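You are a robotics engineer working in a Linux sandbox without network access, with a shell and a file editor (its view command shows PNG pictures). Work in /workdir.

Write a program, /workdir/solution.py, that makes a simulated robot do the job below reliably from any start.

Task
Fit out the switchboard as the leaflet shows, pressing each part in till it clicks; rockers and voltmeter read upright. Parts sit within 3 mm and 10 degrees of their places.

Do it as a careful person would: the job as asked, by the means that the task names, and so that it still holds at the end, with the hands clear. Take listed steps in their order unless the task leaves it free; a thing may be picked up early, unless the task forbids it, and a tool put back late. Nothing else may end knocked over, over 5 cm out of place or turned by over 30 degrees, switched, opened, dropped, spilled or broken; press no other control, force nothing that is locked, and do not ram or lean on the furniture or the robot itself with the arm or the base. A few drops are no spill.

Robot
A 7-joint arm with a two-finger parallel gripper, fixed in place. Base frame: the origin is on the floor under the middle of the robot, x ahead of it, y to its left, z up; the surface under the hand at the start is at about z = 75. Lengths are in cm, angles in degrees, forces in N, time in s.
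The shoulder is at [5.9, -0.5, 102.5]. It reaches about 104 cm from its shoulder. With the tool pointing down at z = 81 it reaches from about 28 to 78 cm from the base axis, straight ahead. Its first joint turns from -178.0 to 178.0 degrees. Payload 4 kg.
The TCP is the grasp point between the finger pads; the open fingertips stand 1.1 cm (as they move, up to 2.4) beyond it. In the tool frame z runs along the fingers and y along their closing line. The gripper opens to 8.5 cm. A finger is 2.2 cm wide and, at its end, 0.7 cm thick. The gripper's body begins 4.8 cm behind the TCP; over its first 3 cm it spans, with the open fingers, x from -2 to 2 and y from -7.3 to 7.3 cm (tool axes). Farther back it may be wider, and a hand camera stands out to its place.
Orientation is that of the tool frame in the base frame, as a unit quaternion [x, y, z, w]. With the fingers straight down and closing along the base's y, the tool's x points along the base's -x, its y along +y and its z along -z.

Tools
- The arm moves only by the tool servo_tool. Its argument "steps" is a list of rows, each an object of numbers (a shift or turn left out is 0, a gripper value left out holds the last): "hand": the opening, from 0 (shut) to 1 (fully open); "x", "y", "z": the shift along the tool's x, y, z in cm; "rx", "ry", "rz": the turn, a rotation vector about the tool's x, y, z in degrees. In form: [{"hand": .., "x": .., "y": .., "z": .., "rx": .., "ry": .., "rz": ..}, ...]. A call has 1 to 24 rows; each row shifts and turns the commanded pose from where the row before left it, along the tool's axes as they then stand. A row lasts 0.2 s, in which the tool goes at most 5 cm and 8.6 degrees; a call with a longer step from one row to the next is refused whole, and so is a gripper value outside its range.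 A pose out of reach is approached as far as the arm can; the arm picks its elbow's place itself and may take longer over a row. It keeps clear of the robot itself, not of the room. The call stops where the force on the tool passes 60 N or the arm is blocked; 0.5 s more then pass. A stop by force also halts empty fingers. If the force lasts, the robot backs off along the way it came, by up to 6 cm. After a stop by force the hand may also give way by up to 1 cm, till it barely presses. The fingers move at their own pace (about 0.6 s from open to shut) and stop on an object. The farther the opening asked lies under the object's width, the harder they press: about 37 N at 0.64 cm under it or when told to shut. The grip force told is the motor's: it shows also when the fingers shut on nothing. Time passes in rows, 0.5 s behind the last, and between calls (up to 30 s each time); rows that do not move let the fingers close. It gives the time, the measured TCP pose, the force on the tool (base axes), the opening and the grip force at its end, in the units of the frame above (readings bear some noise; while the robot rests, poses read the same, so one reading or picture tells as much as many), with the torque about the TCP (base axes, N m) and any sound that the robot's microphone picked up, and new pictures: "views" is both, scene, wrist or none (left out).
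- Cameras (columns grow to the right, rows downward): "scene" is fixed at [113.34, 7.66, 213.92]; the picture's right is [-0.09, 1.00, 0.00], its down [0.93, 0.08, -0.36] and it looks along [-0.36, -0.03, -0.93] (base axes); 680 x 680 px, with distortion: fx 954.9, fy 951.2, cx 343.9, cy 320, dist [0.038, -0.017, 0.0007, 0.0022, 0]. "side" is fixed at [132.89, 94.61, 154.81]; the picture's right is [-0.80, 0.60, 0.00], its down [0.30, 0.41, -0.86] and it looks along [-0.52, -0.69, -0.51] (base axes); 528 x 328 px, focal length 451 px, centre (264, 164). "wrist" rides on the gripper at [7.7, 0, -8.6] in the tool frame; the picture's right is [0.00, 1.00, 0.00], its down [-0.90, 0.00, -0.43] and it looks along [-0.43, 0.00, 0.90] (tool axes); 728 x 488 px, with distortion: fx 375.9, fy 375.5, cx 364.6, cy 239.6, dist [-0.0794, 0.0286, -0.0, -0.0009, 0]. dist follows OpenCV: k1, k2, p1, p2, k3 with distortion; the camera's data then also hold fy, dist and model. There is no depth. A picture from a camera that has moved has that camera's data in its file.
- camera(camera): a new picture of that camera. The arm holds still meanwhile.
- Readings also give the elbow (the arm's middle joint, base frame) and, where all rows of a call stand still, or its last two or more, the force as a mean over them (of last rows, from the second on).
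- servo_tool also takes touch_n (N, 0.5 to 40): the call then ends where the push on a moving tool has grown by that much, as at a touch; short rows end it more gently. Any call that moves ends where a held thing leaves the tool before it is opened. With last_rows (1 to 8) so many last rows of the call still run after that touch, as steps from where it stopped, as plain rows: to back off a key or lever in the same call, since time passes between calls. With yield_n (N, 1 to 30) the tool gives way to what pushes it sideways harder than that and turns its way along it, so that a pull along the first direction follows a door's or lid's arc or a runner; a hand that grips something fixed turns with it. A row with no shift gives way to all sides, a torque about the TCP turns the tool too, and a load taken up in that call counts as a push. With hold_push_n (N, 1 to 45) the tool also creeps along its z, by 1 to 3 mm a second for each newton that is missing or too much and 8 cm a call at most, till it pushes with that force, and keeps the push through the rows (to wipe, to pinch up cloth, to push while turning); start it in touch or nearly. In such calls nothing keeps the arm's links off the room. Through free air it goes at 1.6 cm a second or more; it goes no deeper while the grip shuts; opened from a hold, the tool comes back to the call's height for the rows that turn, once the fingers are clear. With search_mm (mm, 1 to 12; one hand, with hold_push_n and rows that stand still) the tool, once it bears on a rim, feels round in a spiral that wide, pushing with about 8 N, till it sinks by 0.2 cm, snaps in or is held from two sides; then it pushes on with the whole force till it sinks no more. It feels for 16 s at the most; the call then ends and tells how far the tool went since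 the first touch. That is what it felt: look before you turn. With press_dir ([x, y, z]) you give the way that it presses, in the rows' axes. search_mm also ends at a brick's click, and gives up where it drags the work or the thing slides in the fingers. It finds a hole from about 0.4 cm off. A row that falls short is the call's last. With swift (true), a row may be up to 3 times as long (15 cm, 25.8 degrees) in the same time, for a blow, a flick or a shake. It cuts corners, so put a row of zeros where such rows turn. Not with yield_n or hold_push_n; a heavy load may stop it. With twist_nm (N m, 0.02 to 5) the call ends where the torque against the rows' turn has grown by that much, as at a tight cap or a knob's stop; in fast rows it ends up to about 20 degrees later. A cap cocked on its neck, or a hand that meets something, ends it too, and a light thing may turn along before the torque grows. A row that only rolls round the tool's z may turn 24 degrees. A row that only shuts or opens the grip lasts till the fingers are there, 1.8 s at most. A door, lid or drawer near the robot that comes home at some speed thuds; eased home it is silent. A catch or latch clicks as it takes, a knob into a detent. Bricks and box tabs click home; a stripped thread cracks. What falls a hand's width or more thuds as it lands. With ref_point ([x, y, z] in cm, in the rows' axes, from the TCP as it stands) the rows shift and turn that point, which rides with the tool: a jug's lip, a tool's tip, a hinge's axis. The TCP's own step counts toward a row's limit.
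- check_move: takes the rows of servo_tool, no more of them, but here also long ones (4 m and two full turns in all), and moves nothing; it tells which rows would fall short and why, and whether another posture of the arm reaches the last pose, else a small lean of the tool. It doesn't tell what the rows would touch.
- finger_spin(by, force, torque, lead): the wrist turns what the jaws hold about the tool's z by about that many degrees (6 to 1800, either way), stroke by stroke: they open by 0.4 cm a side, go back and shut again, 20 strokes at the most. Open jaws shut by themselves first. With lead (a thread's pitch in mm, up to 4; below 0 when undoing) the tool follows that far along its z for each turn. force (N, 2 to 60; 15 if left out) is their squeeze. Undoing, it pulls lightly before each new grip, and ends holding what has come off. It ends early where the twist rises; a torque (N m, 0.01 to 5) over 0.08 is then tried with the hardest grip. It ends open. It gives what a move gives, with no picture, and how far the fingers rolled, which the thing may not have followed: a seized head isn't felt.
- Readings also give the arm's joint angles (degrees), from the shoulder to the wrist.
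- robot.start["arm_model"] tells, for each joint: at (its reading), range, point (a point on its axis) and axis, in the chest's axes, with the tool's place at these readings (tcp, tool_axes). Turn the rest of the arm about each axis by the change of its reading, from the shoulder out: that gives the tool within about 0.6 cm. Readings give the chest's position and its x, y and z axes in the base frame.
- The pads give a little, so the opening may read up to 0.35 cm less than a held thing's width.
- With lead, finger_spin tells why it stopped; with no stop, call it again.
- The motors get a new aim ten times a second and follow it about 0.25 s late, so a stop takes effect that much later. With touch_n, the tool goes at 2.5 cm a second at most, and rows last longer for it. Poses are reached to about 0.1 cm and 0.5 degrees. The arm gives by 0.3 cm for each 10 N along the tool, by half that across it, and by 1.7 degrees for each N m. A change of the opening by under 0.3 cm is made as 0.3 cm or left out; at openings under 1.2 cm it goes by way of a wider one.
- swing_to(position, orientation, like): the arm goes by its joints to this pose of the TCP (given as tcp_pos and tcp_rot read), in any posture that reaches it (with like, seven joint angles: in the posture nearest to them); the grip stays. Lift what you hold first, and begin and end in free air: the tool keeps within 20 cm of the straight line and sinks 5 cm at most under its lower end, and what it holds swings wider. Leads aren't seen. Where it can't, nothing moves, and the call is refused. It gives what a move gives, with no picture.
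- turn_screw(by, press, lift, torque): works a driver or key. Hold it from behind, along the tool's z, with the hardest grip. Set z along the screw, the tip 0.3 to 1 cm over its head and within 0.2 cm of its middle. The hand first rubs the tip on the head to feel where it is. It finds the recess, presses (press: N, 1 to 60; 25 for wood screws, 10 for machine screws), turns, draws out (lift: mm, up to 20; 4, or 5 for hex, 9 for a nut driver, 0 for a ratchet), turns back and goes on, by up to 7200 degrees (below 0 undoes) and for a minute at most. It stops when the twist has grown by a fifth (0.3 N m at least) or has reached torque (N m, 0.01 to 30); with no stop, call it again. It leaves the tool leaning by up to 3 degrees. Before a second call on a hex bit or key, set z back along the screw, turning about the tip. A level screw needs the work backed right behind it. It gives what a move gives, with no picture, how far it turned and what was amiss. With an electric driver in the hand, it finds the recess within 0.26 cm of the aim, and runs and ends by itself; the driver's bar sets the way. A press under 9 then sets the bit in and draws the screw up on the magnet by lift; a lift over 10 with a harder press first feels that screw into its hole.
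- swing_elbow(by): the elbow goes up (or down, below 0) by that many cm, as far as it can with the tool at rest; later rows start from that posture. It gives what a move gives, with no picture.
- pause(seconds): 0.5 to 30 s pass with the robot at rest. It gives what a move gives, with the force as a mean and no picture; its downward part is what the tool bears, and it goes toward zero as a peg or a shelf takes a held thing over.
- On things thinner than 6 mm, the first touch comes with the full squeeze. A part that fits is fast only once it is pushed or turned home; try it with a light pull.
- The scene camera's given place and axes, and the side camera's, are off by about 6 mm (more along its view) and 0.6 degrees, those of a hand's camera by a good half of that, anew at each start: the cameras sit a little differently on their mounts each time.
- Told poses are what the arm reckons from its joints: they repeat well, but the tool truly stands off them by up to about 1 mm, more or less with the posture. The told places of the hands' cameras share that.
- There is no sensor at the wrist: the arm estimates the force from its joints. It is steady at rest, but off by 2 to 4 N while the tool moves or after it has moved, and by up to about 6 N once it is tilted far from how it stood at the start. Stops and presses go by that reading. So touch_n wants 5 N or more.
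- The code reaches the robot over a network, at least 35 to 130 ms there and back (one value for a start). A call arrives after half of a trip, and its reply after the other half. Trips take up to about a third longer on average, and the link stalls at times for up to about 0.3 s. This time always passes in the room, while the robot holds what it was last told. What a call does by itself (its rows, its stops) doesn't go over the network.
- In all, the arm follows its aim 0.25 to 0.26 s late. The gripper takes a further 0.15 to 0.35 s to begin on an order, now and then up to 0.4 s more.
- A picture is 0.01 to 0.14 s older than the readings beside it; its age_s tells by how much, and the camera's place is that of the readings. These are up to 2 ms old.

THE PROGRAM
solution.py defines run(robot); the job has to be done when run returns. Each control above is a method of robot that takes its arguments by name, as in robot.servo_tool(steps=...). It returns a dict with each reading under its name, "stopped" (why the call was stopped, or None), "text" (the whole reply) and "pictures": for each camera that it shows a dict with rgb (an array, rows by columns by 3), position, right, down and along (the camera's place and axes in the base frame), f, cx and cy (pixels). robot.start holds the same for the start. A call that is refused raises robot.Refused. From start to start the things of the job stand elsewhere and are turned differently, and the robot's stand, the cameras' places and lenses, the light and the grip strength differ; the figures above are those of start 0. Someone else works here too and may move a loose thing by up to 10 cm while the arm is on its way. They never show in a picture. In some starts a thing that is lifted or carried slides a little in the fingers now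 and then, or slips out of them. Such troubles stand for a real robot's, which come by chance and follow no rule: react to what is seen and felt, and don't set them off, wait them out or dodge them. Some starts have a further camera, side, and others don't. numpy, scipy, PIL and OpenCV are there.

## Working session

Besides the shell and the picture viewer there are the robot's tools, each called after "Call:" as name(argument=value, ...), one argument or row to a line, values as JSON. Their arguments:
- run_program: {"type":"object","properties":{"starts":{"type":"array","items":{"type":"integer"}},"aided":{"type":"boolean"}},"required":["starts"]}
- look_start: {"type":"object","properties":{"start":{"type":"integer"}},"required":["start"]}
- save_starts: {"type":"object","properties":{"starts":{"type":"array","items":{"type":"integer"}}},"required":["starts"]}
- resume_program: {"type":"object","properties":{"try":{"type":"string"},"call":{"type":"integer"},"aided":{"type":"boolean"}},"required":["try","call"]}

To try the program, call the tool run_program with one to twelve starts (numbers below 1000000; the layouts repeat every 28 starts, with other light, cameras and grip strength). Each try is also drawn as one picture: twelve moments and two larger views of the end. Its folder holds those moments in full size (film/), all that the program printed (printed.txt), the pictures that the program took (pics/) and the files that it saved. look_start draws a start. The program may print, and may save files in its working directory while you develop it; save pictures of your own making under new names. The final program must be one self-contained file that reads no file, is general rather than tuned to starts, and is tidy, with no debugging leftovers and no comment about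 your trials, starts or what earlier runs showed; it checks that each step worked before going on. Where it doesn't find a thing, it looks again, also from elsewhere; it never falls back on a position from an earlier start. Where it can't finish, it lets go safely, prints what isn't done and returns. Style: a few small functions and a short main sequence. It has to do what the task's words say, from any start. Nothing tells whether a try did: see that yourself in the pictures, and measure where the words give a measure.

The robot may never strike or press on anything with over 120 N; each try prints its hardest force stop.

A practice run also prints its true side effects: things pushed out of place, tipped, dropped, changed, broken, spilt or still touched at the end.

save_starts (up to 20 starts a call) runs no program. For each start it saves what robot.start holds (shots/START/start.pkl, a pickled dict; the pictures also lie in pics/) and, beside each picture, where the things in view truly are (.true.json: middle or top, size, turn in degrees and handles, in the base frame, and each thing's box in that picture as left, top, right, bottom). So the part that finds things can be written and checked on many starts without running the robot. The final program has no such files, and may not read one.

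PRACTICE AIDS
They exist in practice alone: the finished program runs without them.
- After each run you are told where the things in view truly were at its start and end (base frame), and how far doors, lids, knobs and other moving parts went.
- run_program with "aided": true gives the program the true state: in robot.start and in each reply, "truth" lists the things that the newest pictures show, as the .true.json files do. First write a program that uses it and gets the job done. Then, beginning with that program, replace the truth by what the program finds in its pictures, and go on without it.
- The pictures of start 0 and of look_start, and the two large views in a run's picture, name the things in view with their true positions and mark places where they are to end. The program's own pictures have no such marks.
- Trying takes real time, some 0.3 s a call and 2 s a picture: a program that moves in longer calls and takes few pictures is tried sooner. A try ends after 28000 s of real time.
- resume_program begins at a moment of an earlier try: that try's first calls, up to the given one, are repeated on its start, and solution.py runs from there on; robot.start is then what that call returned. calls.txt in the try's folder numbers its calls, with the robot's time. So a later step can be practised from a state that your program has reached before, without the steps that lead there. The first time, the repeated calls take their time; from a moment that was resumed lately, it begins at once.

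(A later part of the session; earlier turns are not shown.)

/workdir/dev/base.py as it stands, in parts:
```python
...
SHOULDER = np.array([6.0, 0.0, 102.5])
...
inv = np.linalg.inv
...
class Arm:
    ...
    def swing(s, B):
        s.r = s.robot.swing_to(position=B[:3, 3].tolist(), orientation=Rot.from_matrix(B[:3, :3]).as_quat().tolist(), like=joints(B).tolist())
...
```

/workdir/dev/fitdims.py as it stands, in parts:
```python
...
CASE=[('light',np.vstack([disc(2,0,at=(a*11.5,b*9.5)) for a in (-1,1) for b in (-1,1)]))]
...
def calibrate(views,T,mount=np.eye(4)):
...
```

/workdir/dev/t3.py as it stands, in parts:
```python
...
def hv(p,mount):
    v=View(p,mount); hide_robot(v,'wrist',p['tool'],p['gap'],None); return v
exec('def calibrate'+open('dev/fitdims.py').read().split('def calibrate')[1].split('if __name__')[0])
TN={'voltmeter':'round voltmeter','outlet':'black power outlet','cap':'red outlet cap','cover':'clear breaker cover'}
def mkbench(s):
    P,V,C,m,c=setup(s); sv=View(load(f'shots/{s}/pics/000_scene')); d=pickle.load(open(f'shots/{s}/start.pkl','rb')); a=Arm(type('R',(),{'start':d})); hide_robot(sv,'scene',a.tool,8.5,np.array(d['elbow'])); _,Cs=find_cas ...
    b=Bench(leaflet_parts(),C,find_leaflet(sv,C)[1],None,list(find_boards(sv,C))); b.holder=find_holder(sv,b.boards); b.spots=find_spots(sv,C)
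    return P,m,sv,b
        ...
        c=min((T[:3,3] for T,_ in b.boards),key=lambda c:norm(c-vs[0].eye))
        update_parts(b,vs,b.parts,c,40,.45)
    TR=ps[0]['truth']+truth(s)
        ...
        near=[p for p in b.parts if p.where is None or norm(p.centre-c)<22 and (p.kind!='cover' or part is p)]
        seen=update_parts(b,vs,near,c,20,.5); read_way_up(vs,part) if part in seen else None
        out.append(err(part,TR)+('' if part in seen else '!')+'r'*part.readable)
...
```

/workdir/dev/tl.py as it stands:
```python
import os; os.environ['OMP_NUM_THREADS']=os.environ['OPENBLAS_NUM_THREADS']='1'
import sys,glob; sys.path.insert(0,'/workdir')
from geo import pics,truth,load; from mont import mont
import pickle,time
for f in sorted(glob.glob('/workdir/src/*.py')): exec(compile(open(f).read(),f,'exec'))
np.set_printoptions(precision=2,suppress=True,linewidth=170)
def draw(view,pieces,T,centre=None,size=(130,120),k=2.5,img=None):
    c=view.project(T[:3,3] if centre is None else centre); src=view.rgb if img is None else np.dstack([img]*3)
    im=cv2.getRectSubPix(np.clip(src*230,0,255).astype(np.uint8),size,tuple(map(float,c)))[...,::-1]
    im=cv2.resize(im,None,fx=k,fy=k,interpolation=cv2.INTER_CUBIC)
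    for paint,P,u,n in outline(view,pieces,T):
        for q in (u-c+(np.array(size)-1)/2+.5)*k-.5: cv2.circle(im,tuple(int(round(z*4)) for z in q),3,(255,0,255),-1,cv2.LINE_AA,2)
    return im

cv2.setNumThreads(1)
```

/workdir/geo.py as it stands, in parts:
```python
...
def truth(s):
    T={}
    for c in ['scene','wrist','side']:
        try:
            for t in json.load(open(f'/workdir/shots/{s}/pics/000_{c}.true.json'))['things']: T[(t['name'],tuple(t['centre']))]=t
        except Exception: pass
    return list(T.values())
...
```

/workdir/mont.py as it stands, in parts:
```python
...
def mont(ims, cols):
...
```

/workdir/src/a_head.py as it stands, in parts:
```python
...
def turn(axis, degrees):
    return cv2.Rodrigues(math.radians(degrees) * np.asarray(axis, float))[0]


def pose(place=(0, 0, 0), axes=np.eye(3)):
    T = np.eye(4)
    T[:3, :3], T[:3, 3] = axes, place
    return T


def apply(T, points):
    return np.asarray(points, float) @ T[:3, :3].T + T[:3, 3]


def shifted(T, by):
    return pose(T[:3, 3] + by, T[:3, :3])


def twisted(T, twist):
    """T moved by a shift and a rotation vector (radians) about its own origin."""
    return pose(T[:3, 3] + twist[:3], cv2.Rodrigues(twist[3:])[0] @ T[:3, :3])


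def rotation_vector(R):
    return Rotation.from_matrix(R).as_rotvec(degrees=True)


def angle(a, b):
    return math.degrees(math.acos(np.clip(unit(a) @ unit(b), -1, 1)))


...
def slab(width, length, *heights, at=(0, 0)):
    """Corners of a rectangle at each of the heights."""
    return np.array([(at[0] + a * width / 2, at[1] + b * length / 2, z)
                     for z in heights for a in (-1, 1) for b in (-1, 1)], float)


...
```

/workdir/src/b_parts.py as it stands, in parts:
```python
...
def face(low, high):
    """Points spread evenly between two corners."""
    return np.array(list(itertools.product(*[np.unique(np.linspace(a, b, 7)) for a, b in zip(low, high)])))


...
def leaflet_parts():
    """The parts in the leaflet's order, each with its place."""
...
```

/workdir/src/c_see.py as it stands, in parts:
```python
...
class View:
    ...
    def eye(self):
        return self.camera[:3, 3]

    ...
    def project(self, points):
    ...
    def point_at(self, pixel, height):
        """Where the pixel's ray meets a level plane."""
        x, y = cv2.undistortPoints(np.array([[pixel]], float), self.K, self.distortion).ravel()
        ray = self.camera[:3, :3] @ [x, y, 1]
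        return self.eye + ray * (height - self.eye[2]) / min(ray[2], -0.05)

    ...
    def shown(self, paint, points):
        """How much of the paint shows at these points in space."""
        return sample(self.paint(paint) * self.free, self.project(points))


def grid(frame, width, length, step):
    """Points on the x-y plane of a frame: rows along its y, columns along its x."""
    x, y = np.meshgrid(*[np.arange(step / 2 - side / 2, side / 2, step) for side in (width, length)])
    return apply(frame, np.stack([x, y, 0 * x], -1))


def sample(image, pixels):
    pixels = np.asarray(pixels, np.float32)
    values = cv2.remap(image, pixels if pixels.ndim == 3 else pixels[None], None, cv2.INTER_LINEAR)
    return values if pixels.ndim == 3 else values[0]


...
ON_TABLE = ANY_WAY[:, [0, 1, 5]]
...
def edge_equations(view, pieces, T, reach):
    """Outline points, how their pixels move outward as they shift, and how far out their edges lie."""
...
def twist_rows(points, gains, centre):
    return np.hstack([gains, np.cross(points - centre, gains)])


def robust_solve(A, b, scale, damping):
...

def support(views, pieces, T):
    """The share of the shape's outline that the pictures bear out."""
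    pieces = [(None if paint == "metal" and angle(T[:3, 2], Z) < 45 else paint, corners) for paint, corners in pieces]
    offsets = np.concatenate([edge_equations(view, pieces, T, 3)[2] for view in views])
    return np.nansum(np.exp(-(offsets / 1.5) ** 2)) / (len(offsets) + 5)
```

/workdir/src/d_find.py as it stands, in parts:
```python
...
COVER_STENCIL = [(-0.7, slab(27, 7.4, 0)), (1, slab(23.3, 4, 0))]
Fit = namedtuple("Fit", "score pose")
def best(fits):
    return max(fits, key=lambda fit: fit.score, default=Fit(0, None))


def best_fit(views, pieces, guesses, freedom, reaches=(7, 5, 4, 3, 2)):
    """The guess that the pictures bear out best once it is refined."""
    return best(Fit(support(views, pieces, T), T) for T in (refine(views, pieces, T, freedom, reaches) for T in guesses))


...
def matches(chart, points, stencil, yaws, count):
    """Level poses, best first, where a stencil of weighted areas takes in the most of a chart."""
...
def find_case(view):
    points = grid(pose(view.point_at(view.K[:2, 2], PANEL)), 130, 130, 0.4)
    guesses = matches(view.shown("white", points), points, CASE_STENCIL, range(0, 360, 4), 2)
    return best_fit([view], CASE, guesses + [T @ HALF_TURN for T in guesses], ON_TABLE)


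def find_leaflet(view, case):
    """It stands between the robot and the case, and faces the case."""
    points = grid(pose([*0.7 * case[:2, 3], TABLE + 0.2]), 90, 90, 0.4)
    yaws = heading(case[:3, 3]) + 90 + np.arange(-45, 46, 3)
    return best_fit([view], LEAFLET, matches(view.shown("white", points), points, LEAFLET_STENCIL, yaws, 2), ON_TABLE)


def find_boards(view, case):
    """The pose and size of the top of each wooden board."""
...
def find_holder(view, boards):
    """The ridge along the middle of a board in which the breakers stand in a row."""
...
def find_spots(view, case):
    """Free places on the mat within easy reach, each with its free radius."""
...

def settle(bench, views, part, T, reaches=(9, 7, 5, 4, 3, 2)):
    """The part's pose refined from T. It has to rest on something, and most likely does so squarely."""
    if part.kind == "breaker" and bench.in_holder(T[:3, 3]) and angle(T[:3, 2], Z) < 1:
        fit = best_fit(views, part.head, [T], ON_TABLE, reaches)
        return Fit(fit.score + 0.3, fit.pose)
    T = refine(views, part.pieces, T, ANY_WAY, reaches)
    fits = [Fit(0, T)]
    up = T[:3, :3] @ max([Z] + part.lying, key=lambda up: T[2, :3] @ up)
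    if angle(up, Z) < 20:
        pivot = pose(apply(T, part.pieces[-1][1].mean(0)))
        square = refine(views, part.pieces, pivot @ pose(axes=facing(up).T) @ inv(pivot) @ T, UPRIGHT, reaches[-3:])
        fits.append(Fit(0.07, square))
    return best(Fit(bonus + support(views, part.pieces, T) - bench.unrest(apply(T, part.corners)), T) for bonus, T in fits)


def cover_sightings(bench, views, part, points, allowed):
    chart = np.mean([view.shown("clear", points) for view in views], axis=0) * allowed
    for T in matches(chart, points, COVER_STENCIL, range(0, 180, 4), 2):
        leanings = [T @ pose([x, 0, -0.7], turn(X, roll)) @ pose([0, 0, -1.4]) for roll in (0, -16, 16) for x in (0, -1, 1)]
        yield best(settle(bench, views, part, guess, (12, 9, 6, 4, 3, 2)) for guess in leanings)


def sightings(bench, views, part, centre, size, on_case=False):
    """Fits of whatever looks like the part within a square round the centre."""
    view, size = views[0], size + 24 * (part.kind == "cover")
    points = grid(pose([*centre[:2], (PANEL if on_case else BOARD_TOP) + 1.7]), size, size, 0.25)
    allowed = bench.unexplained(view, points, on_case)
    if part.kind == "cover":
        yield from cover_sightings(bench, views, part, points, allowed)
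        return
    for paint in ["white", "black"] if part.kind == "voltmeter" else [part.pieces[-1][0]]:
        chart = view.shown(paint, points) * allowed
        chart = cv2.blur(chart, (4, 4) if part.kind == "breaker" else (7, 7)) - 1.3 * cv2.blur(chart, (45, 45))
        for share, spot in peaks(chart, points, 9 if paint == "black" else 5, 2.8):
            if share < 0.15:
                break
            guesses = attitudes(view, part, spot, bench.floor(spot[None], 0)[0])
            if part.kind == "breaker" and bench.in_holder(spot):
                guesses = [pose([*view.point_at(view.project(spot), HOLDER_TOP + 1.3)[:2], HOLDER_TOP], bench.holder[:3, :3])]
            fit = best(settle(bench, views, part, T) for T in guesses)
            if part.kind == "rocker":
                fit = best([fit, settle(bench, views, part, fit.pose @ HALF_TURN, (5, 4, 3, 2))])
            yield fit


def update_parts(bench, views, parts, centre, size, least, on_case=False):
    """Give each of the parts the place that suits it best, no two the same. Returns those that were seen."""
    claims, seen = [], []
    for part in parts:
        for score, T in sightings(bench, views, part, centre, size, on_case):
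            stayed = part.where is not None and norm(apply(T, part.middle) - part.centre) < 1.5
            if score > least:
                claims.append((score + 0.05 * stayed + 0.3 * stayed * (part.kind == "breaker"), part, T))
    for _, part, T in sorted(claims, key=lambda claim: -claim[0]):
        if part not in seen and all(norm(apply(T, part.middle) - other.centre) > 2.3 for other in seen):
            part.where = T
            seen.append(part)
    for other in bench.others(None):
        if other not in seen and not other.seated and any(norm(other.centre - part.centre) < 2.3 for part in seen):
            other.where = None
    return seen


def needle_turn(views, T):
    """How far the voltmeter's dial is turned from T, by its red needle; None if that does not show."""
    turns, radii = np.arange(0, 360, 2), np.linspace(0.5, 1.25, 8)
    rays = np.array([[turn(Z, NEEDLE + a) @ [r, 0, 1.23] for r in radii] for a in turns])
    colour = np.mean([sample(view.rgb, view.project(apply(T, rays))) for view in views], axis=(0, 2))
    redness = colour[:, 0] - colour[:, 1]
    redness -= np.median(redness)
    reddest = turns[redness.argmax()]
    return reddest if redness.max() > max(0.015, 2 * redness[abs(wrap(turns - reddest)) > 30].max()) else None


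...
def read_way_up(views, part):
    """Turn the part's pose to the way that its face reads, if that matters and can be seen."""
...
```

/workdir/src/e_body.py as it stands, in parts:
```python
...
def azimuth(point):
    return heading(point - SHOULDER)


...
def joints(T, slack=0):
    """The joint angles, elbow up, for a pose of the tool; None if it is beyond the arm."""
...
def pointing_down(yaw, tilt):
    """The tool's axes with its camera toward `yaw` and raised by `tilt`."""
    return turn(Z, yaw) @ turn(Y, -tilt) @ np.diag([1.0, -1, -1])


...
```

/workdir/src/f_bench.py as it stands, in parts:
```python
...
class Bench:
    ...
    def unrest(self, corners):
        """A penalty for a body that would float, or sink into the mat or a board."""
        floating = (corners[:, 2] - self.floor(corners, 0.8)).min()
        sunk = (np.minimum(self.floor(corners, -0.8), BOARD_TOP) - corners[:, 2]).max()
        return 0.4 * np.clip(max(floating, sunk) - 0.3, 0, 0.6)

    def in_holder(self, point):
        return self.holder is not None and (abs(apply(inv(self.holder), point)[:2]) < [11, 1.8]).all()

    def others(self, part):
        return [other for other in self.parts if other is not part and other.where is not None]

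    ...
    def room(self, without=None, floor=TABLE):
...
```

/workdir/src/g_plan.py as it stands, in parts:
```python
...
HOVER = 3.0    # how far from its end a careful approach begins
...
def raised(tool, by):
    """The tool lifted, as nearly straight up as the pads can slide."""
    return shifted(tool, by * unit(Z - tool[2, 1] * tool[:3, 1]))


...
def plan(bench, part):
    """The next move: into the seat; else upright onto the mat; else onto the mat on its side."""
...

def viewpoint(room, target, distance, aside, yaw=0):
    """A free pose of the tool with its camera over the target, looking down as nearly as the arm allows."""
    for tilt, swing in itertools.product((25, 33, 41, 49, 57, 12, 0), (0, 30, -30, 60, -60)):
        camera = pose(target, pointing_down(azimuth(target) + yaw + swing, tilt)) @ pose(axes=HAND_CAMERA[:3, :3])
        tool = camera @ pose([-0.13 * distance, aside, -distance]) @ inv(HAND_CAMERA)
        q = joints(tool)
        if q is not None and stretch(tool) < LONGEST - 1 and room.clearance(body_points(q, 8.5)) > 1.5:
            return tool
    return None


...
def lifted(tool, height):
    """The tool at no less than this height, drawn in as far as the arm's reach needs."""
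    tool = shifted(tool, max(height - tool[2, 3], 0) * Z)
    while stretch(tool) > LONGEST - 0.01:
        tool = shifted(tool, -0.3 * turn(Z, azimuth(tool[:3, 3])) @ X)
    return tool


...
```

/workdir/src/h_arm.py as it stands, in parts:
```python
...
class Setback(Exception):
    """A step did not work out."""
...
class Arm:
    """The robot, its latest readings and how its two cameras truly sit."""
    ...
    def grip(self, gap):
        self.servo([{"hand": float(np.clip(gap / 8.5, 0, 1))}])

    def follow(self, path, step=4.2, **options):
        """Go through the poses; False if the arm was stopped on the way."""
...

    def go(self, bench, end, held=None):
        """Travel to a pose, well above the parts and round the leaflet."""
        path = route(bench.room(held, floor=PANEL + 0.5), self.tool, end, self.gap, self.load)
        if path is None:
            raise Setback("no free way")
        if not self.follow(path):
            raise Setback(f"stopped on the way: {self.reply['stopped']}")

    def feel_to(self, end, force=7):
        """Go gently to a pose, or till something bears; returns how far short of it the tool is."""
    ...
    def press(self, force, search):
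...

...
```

View /workdir/v/c.png

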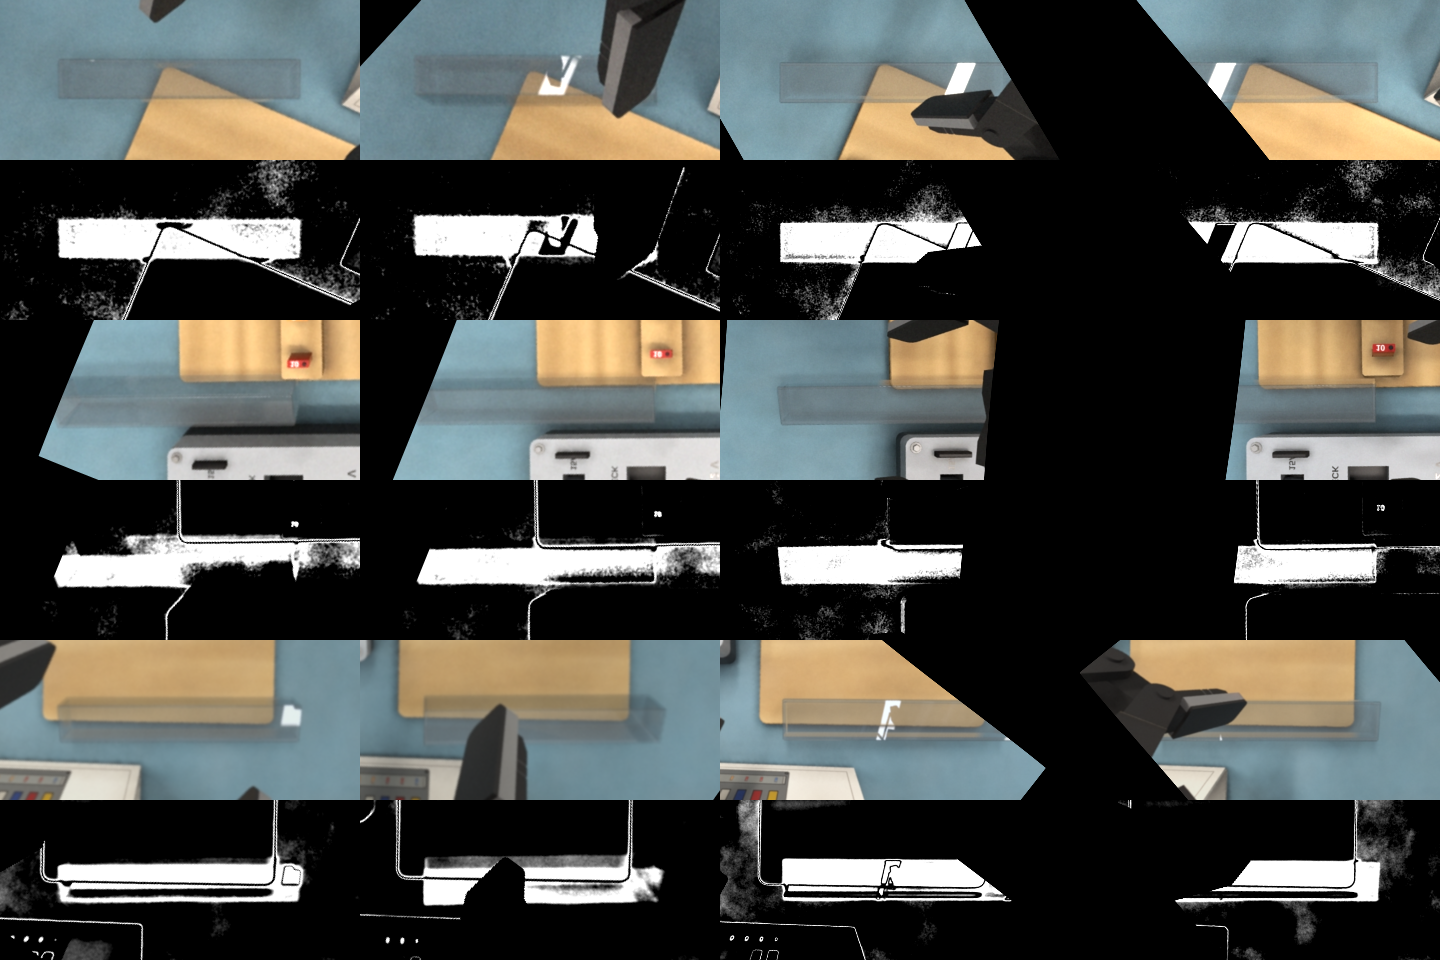

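```bash
cd /workdir && python - <<'E'
s=open('src/d_find.py').read()
a=s.index('def cover_sightings'); b=s.index('def sightings')
s=s[:a]+'''def cover_sightings(bench, views, part, points, allowed):
    seen = sum(sample(view.free, view.project(points)) for view in views)
    chart = allowed * sum(view.shown("clear", points) for view in views) / np.maximum(seen, 1)
    for T in matches(chart, points, COVER_STENCIL, range(0, 180, 4), 2):
        leanings = [T @ pose([x, 0, -0.7], turn(X, roll)) @ pose([0, 0, -1.4]) for roll in (0, -16, 16) for x in (0, -1.2, 1.2)]
        yield best(settle(bench, views, part, guess, (12, 9, 6, 4, 3, 2)) for guess in leanings)


'''+s[b:]
s=s.replace('''    return best(Fit(bonus + support(views, part.pieces, T) - bench.unrest(apply(T, part.corners)), T) for bonus, T in fits)
''','''    return best(Fit(bonus + likeness(views, part, T) - bench.unrest(apply(T, part.corners)), T) for bonus, T in fits)
''')
s=s.replace('''def settle(''','''def likeness(views, part, T):
    """The support for a pose; the ends of the long cover count as much as its sides."""
    whole = support(views, part.pieces, T)
    return (whole + support(views, part.pieces + [(None, slab(21, 7, 0, 2.9))], T)) / 2 if part.kind == "cover" else whole


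def settle(''')
a=s.index('def update_parts'); b=s.index('def needle_turn')
s=s[:a]+'''def in_sight(views, point):
    return all(sample(view.free, view.project(point + slab(3, 3, 0))).min() > 0.9 for view in views)


def update_parts(bench, views, centre, size, wanted=None, on_case=False):
    """Check the loose parts in sight and search for those that are missing, no two in one place.

    Returns the parts that were seen.
    """
    claims, seen = [], []
    for part in bench.parts:
        if part.seated or not (part is wanted or part.where is None or in_sight(views, part.centre)):
            continue
        fits = [] if part.where is None else [settle(bench, views, part, part.where, (5, 4, 3, 2))]
        if best(fits).score < 0.6 or (part is wanted and part.kind != "breaker"):
            fits += sightings(bench, views, part, centre, size, on_case and part is wanted)
        for score, T in fits:
            stayed = part.where is not None and norm(apply(T, part.middle) - part.centre) < 1.5
            if score > (0.4 if stayed else 0.5 if part is wanted else 0.55):
                claims.append((score + 0.1 * stayed, part, T))
    for _, part, T in sorted(claims, key=lambda claim: -claim[0]):
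        if part not in seen and all(norm(apply(T, part.middle) - other.centre) > 2.3 for other in seen):
            part.where = T
            seen.append(part)
    for other in bench.others(None):
        if not other.seated and other not in seen and any(norm(other.centre - part.centre) < 2.3 for part in seen):
            other.where = None
    return seen


'''+s[b:]
s=s.replace('''def find_leaflet(''','''def calibrate(views, case):
    """The case's pose and the camera's offset from its told place that fit pictures from several sides."""
    mount = inv(views[0].told) @ views[0].camera
    for reach in (20, 16, 12, 8, 5, 3, 2):
        rows, offsets = [], []
        for view in views:
            points, gains, offset = edge_equations(view, CASE, case, reach)
            axes = view.camera[:3, :3]
            rows.append(np.hstack([twist_rows(points, gains, case[:3, 3]) @ ON_TABLE,
                                   -twist_rows((points - view.eye) @ axes, gains @ axes, 0)]))
            offsets.append(offset)
        change = robust_solve(np.vstack(rows), np.concatenate(offsets), reach / 3, 30)
        case, mount = twisted(case, ON_TABLE @ change[:3]), mount @ twisted(np.eye(4), change[3:])
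        for view in views:
            view.camera = view.told @ mount
    return case, mount


def find_leaflet(''')
open('src/d_find.py','w').write(s)

s=open('src/g_plan.py').read()
s=s.replace("def viewpoint(room, target, distance, aside, yaw=0)","def viewpoint(room, target, distance, yaw=0)").replace("[-0.13 * distance, aside, -distance]","[-0.13 * distance, 0, -distance]")
open('src/g_plan.py','w').write(s)

s=open('dev/t3.py').read()
s=s.replace("update_parts(b,vs,b.parts,c,40,.45)","update_parts(b,vs,c,40)").replace("update_parts(b,vs,near,c,20,.5)","update_parts(b,vs,c,20,part)")
s=s.replace("exec('def calibrate'+open('dev/fitdims.py').read().split('def calibrate')[1].split('if __name__')[0])","exec('def setup'+open('dev/fitdims.py').read().split('def setup')[1].split('if __name__')[0])")
open('dev/t3.py','w').write(s)
E
cat > src/i_job.py <<'E'


# ---------------------------------------------------------------- the job

def across(point):
    """The level direction at right angles to the arm's reach toward a point."""
    return turn(Z, azimuth(point)) @ Y


def look(arm, bench, targets, distance, yaws=(0, 0, 0, 0)):
    """Hand-camera pictures from above each of the targets."""
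    views = []
    if arm.gap < 8:
        arm.grip(8.5)
    for target, yaw in zip(targets, yaws):
        tool = viewpoint(bench.room(), target, distance, yaw)
        if tool is None:
            raise Setback("no free viewpoint")
        arm.go(bench, tool)
        views.append(arm.view())
    return views


def look_over(arm, bench, centre, distance):
    """Two pictures of a spot from either side of it, the nearer side first."""
    sides = [centre + side * 0.22 * distance * across(centre) for side in (-1, 1)]
    return look(arm, bench, sorted(sides, key=lambda p: norm(p - arm.tool[:3, 3])), distance)


def parking(bearing):
    """A pose high up and near the base, out of the scene camera's way."""
    return pose(SHOULDER + turn(Z, bearing) @ [30, 0, 13], pointing_down(bearing, 15))


def survey_bench(arm, bench):
    """Find the case and the leaflet in the scene picture, from a parked arm."""
    arm.follow([lifted(arm.tool, 113)])
    bearing = azimuth(arm.tool[:3, 3])
    for aside in (0, 35, -35):
        tool = parking(bearing + aside)
        arm.swing(tool)
        scene = arm.view("scene")
        case = find_case(scene)
        leaflet = find_leaflet(scene, case.pose) if case.score > 0.45 else Fit(0, None)
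        if leaflet.score > 0.45:
            bench.case, bench.leaflet = case.pose, leaflet.pose
            return scene
    raise Setback("the case or the leaflet was not found")


def measure_bench(arm, bench, scene):
    """Measure the case and the hand camera's offset from four sides, and square the scene camera with them."""
    centre = bench.case[:3, 3] - 3 * turn(Z, azimuth(bench.case[:3, 3])) @ X
    views = look(arm, bench, [centre + side * across(centre) for side in (0, -7, 7, 0)], 25, (50, 0, 0, -50))
    rough = best_fit(views, CASE, [shifted(bench.case, offset) for offset in face((-1.5, -1.5, 0), (1.5, 1.5, 0))[::6]],
                     ON_TABLE, (24, 16, 10, 6, 3))
    case, arm.mounts["wrist"] = calibrate(views, rough.pose)
    if support(views, CASE, case) < 0.5:
        raise Setback("the case could not be measured")
    correction = case @ inv(bench.case)
    bench.case, bench.leaflet, scene.camera = case, correction @ bench.leaflet, correction @ scene.camera
    arm.mounts["scene"] = inv(scene.told) @ scene.camera
    bench.boards = list(find_boards(scene, case))
    bench.holder, bench.spots = find_holder(scene, bench.boards), find_spots(scene, case)


def sweep(arm, bench, centre, wanted=None):
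    """Take stock of what lies within 20 cm of a spot."""
    centre = np.array([*centre[:2], BOARD_TOP + 1.5])
    views = look_over(arm, bench, centre, 32)
    seen = update_parts(bench, views, centre, 44, wanted)
    return seen if wanted is None or wanted in seen else update_parts(bench, views, centre, 44, wanted, on_case=True)


def look_closely(arm, bench, part):
    """Pictures that fix the part's pose, taken over where it is thought to be; None if it is not there."""
    for _ in range(3):
        centre = part.centre
        if part.kind == "cover":
            views = look(arm, bench, apply(part.where, [(-9, 0, 0), (0, -4, 3), (0, 4, 3), (9, 0, 0)]), 23)
        else:
            views = look_over(arm, bench, centre, 19.5)
        if part not in update_parts(bench, views, centre, 22, part, on_case=centre[2] > PANEL - 0.5):
            return None
        if norm(part.centre - centre) < 3:
            read_way_up(views, part)
            return views
    return None


def leads(arm, bench, part):
    """Spots at which to search for a part, the likeliest first."""
    if part.where is not None:
        yield part.centre
    arm.go(bench, parking(azimuth(bench.case[:3, 3])))
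    scene = arm.view("scene")
    fits = [fit for on_case, size in ((False, 120), (True, 32))
            for fit in sightings(bench, [scene], part, bench.case[:3, 3], size, on_case)]
    for fit in sorted(fits, key=lambda fit: -fit.score)[:3]:
        if all(norm(other.centre - fit.pose[:3, 3]) > 2.5 for other in bench.others(part)):
            yield fit.pose[:3, 3]
    for bearing, radius in itertools.product((0, -27, 27, -54, 54), (52, 74)):
        yield SHOULDER + turn(Z, azimuth(bench.case[:3, 3]) + bearing) @ X * radius


def locate(arm, bench, part):
    """Fresh close pictures of the part, wherever it has got to."""
    views = part.where is not None and look_closely(arm, bench, part)
    for spot in () if views else leads(arm, bench, part):
        if viewpoint(bench.room(), np.array([*spot[:2], BOARD_TOP]), 32) is not None:
            views = part in sweep(arm, bench, spot, part) and look_closely(arm, bench, part)
        if views:
            break
    if not views:
        raise Setback("it was not found")
    return views


def pick(arm, bench, part, move, views):
    """Take the part as planned and lift it."""
    arm.grip(move.opening)
    arm.go(bench, raised(part.where @ move.hold, HOVER), held=part)
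    last = arm.view()
    if support([last], part.head if bench.in_holder(part.centre) else part.pieces, part.where, 5) < 0.2:
        raise Setback("it has moved")
    tool = part.where @ move.hold
    arm.follow([raised(tool, HOVER - 0.5)])
    if arm.feel_to(tool) > 0.4:
        raise Setback("the fingers met something")
    arm.grip(0)
    if abs(arm.gap - move.width) > 0.5:
        raise Setback(f"the grip is {arm.gap:.1f} cm wide")
    arm.load = [apply(inv(move.hold), part.corners)]
    arm.follow([shifted(arm.tool, HOVER * Z)], step=1.5)
    check_grip(arm, part, move)


def check_grip(arm, part, move):
    if arm.gap < move.width - 0.5:
        part.where, arm.load = arm.tool @ inv(move.hold), []
        part.where[2, 3] = bench_floor(part)
        raise Setback("it slipped out")


def bench_floor(part):
    return BOARD_TOP + 1.5


def carry(arm, bench, part, move):
    """Bring the part over its goal; returns how it then sits in the fingers."""
    try:
        arm.go(bench, shifted(move.goal @ move.hold, HOVER * Z), held=part)
    finally:
        check_grip(arm, part, move)
    return hold_in_picture(arm.view(), arm.tool, part, move.hold)


def hold_in_picture(view, tool, part, hold):
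    """The hold as planned, unless the picture shows that the part has slid or turned between the pads."""
    expected = tool @ inv(hold)
    freedom = np.zeros((6, 3))
    freedom[:3, :2], freedom[3:, 2] = tool[:3, [0, 2]], tool[:3, 1]
    guesses = [shifted(tool @ pose([0, 0, 1.5], turn(Y, tilt)) @ pose([0, 0, -1.5]) @ inv(hold), -slide * Z)
               for tilt in (0, -15, 15) for slide in (0, 0.5, 1)]
    fit = best_fit([view], part.pieces, guesses, freedom, (12, 8, 5, 3))
    d = inv(expected) @ fit.pose
    print("   in hand", round(support([view], part.pieces, expected, 5), 2), round(fit.score, 2), (fit.pose - expected)[:3, 3].round(2), rotation_vector(d[:3, :3]).round())
    return hold


def let_go(arm, part, where, opening):
    arm.grip(opening)
    arm.load, part.where = [], where
    arm.follow([raised(arm.tool, HOVER)], step=1.5)


def set_down(arm, bench, part, move):
    hold = carry(arm, bench, part, move)
    if arm.feel_to(move.goal @ hold) > 0.8:
        raise Setback("something is in the way on the mat")
    let_go(arm, part, arm.tool @ inv(hold), move.width + 1.2)


def press_in(arm, bench, part, move):
    """Feel the part into its seat and push till it clicks."""
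    hold = carry(arm, bench, part, move)
    home, arm.clicked = move.goal @ hold, False
    for search in (3, 5, 7):
        arm.follow([shifted(home, (HOVER - 0.5) * Z)])
        arm.feel_to(home)
        if not arm.clicked:
            arm.press(25, search)
        check_grip(arm, part, move)
        if arm.clicked:
            let_go(arm, part, move.goal, move.width + 0.8)
            part.seated = True
            return
        arm.follow([shifted(arm.tool, (home[2, 3] + HOVER - arm.tool[2, 3]) * Z)], step=1)
    raise Setback("it did not click")


def recover(arm, bench, part):
    """After a setback, end with empty fingers in free air."""
    if arm.load:
        pass
    else:
        if arm.gap < 1:
            arm.grip(2)
        arm.follow([lifted(arm.tool, PANEL + 7)], step=1.5)


def install(arm, bench, part):
    for _ in range(10):
        try:
            views = locate(arm, bench, part)
            move = plan(bench, part)
            if not move:
                raise Setback("there is no way to take it")
            pick(arm, bench, part, move, views)
            (press_in if move.final else set_down)(arm, bench, part, move)
        except Setback as setback:
            print(f"{part.name}: {setback}")
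            recover(arm, bench, part)
            if arm.load:
                return False
        if part.seated:
            return True
    return False


def run(robot):
    arm, bench = Arm(robot), Bench(leaflet_parts())
    try:
        measure_bench(arm, bench, survey_bench(arm, bench))
        for board, _ in bench.boards:
            sweep(arm, bench, board[:3, 3])
        for part in bench.parts:
            if not install(arm, bench, part):
                break
        arm.follow([lifted(arm.tool, PANEL + 16)])
    except (Setback, robot.Refused) as setback:
        print(setback)
    left = [part.name for part in bench.parts if not part.seated]
    print("Not fitted: " + ", ".join(left) if left else "All parts are fitted.")
E
python - <<'E'
s=open('/workdir/src/c_see.py').read()
s=s.replace('def support(views, pieces, T):','def support(views, pieces, T, reach=3):').replace('edge_equations(view, pieces, T, 3)[2]','edge_equations(view, pieces, T, reach)[2]').replace('-(offsets / 1.5) ** 2','-(2 * offsets / reach) ** 2')
open('/workdir/src/c_see.py','w').write(s)
s=open('/workdir/src/h_arm.py').read()
s=s.replace('''    def go(self''','''    def swing(self, end):
        self.reply = self.robot.swing_to(position=end[:3, 3].tolist(), like=joints(end).tolist(),
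                                         orientation=Rotation.from_matrix(end[:3, :3]).as_quat().tolist())

    def go(self''')
open('/workdir/src/h_arm.py','w').write(s)
E
timeout 550 python dev/t3.py
```

```text
5 survey ['0.16/0', '0.24/0', '0.21/0', '0.32/-4', '0.24/0', '0.19/0', '0.33/-2', '0.20/-4', '0.79/0', 'none', '0.19/0', '0.09/0', '0.13/0', '0.09/4'] 10
  close ['0.14/0', '0.23/0r', '0.22/0r', '0.24/-0', '0.22/0', '0.12/0', '0.23/-2', '0.15/0', 'none!r', '0.11/0r'] 16
6 survey ['0.08/0', 'none', '0.20/0', '0.10/-5', '0.23/-4', '0.12/-0', '0.11/-7', '0.14/0', '0.11/0', 'none', '0.08/0', '0.10/0', '0.07/0', '0.12/2'] 9
   at red rocker [('orange breaker', '58.30/97')]
   at orange breaker [('orange breaker', '0.86/0')]
  close ['0.10/0', '0.15/0r', '0.22/0r', '0.10/-3r', '0.07/-0', '0.10/-0', '0.18/-13', '0.05/0', '0.06/0r', '0.06/-2r'] 20
11 survey ['0.38/0', '1.27/156', '0.23/-1', '0.29/-4', '0.39/0', '0.41/0', '0.16/0', '0.34/0', '0.10/0', '0.14/0', '0.12/0', '0.09/0', '0.19/0', '0.12/5'] 9
   at round voltmeter [('outlet', '0.93/151')]
  close ['0.32/0r', '0.29/0r', '0.20/-1r', '0.29/-0', '0.27/-0', '0.21/0', '0.19/0r', '0.23/0', '0.16/0r', '0.23/0r'] 16
13 survey ['0.24/0', '0.20/0', '0.20/0', '0.17/-0', '0.17/0', '0.16/-2', '0.16/-0', '0.17/-4', '0.12/0', '0.16/0', '0.14/0', '0.14/0', 'none', '0.26/7'] 9
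   at red rocker [('blue breaker', '43.24/0')]
  close ['0.18/0r', '0.19/0r', '0.20/0r', '0.21/0', '0.06/-3', '0.12/-3r', '0.15/-0', '0.20/-3r', '0.14/0r', '0.13/0r'] 17
24 survey ['0.23/0', '0.19/-1', '0.03/0', '0.11/0', '0.10/-0', '0.12/-0', '0.03/-0', '0.07/-0', '0.07/0', '0.12/0', '0.09/0', '0.09/0', '0.18/0', '0.10/0'] 9
  close ['0.14/0r', '0.27/-1r', '0.15/0r', '0.08/0', '0.08/-0', '0.09/-4', '0.04/-0', '0.07/0', '0.07/0r', '0.12/0r'] 14
27 survey ['0.13/0', '0.79/44', '0.14/0', '0.20/0', '0.36/-16', '0.07/-4', '0.10/0', '0.06/0', '0.10/0', '0.10/0', '0.08/0', '0.08/0', '0.10/0', 'none'] 8
  close ['0.40/0r', '0.23/0r', '0.27/0r', '0.09/0r', '0.18/0', '0.11/-7', '0.11/0', '0.08/0', '0.06/0r', 'none!r'] 20
```

```bash
cd /workdir && cat > /tmp/m.py <<'E'
exec(open('/workdir/dev/t3.py').read().split("if __name__=='__main__'")[0])
ims=[]
for s in (5,6,13,11):
    P,m,sv,b=mkbench(s)
    pts=grid(shifted(b.holder,1.5*Z),24,6,.06)
    for p in [p for p in P if p['tag'] in('breakers','survey2')][1:]:
        v=hv(p,m); ims.append(np.vstack([np.clip(sample(v.rgb,v.project(pts))*255,0,255).astype(np.uint8)[...,::-1],np.dstack([(v.shown(c,pts)*255).astype(np.uint8) for c in ('blue','orange','red')])]))
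        if p['tag']=='survey2': print(s,[sample(v.rgb,v.project(apply(b.holder,[(x,y,1.85) for y in (-.1,0,.1)]))).mean(0) for x in (-8.8,-4.4,-2.2,0)])
P,m,sv,b=mkbench(27); part=b.parts[-1]; t=[t for t in truth(27) if 'cover' in t['name']][0]
vs=[hv(p,m) for p in P if p['tag'] in('cover','survey2')]
for f in sightings(b,vs,part,np.array(t['centre']),20): print(f.score,apply(f.pose,part.middle)-t['centre'],angle(f.pose[:3,2],Z))
for roll in (-18,18):
    T=pose(t['centre'],turn(Z,t['yaw'])@turn(X,roll))@pose([0,0,-1.4]); f=settle(b,vs,part,T,(5,4,3,2)); print(roll,f.score,apply(f.pose,part.middle)-t['centre'],angle(f.pose[:3,2],Z),[round(support([v],part.pieces,f.pose),2) for v in vs],b.unrest(apply(f.pose,part.corners)))
    if f.score>.2 or roll==18: ims+= [draw(v,part.pieces,f.pose,centre=v.point_at((364,200),77),size=(400,200),k=1) for v in vs[1:]]
cv2.imwrite('v/c.png',mont(ims,3))
E
python /tmp/m.py
```

```text
5 [array([0.77, 0.59, 0.44], dtype=float32), array([0.71, 0.51, 0.29], dtype=float32), array([0.86, 0.71, 0.51], dtype=float32), array([0.39, 0.38, 0.43], dtype=float32)]
6 [array([0.83, 0.57, 0.56], dtype=float32), array([0.84, 0.67, 0.44], dtype=float32), array([0.73, 0.61, 0.43], dtype=float32), array([0.6 , 0.66, 0.8 ], dtype=float32)]
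13 [array([1.15, 0.81, 0.77], dtype=float32), array([1.08, 0.74, 0.42], dtype=float32), array([0.86, 0.69, 0.47], dtype=float32), array([0.8 , 0.86, 1.01], dtype=float32)]
11 [array([1.08, 0.74, 0.73], dtype=float32), array([1.03, 0.68, 0.34], dtype=float32), array([0.84, 0.68, 0.45], dtype=float32), array([0.65, 0.73, 0.91], dtype=float32)]
0.37128280754506776 [ 0.39 -0.56 -0.81] 0.0
0.36105245972413846 [ 5.77 -0.4  -0.81] 0.0
-18 0.4076753842906509 [ 0.05 -0.07  0.03] 22.885050449947858 [np.float64(0.61), np.float64(0.59), np.float64(0.33), np.float64(0.13)] 0.0
18 0.33329133039781844 [0.07 0.1  0.2 ] 14.929368393087426 [np.float64(0.39), np.float64(0.57), np.float64(0.39), np.float64(0.25)] 0.0
```

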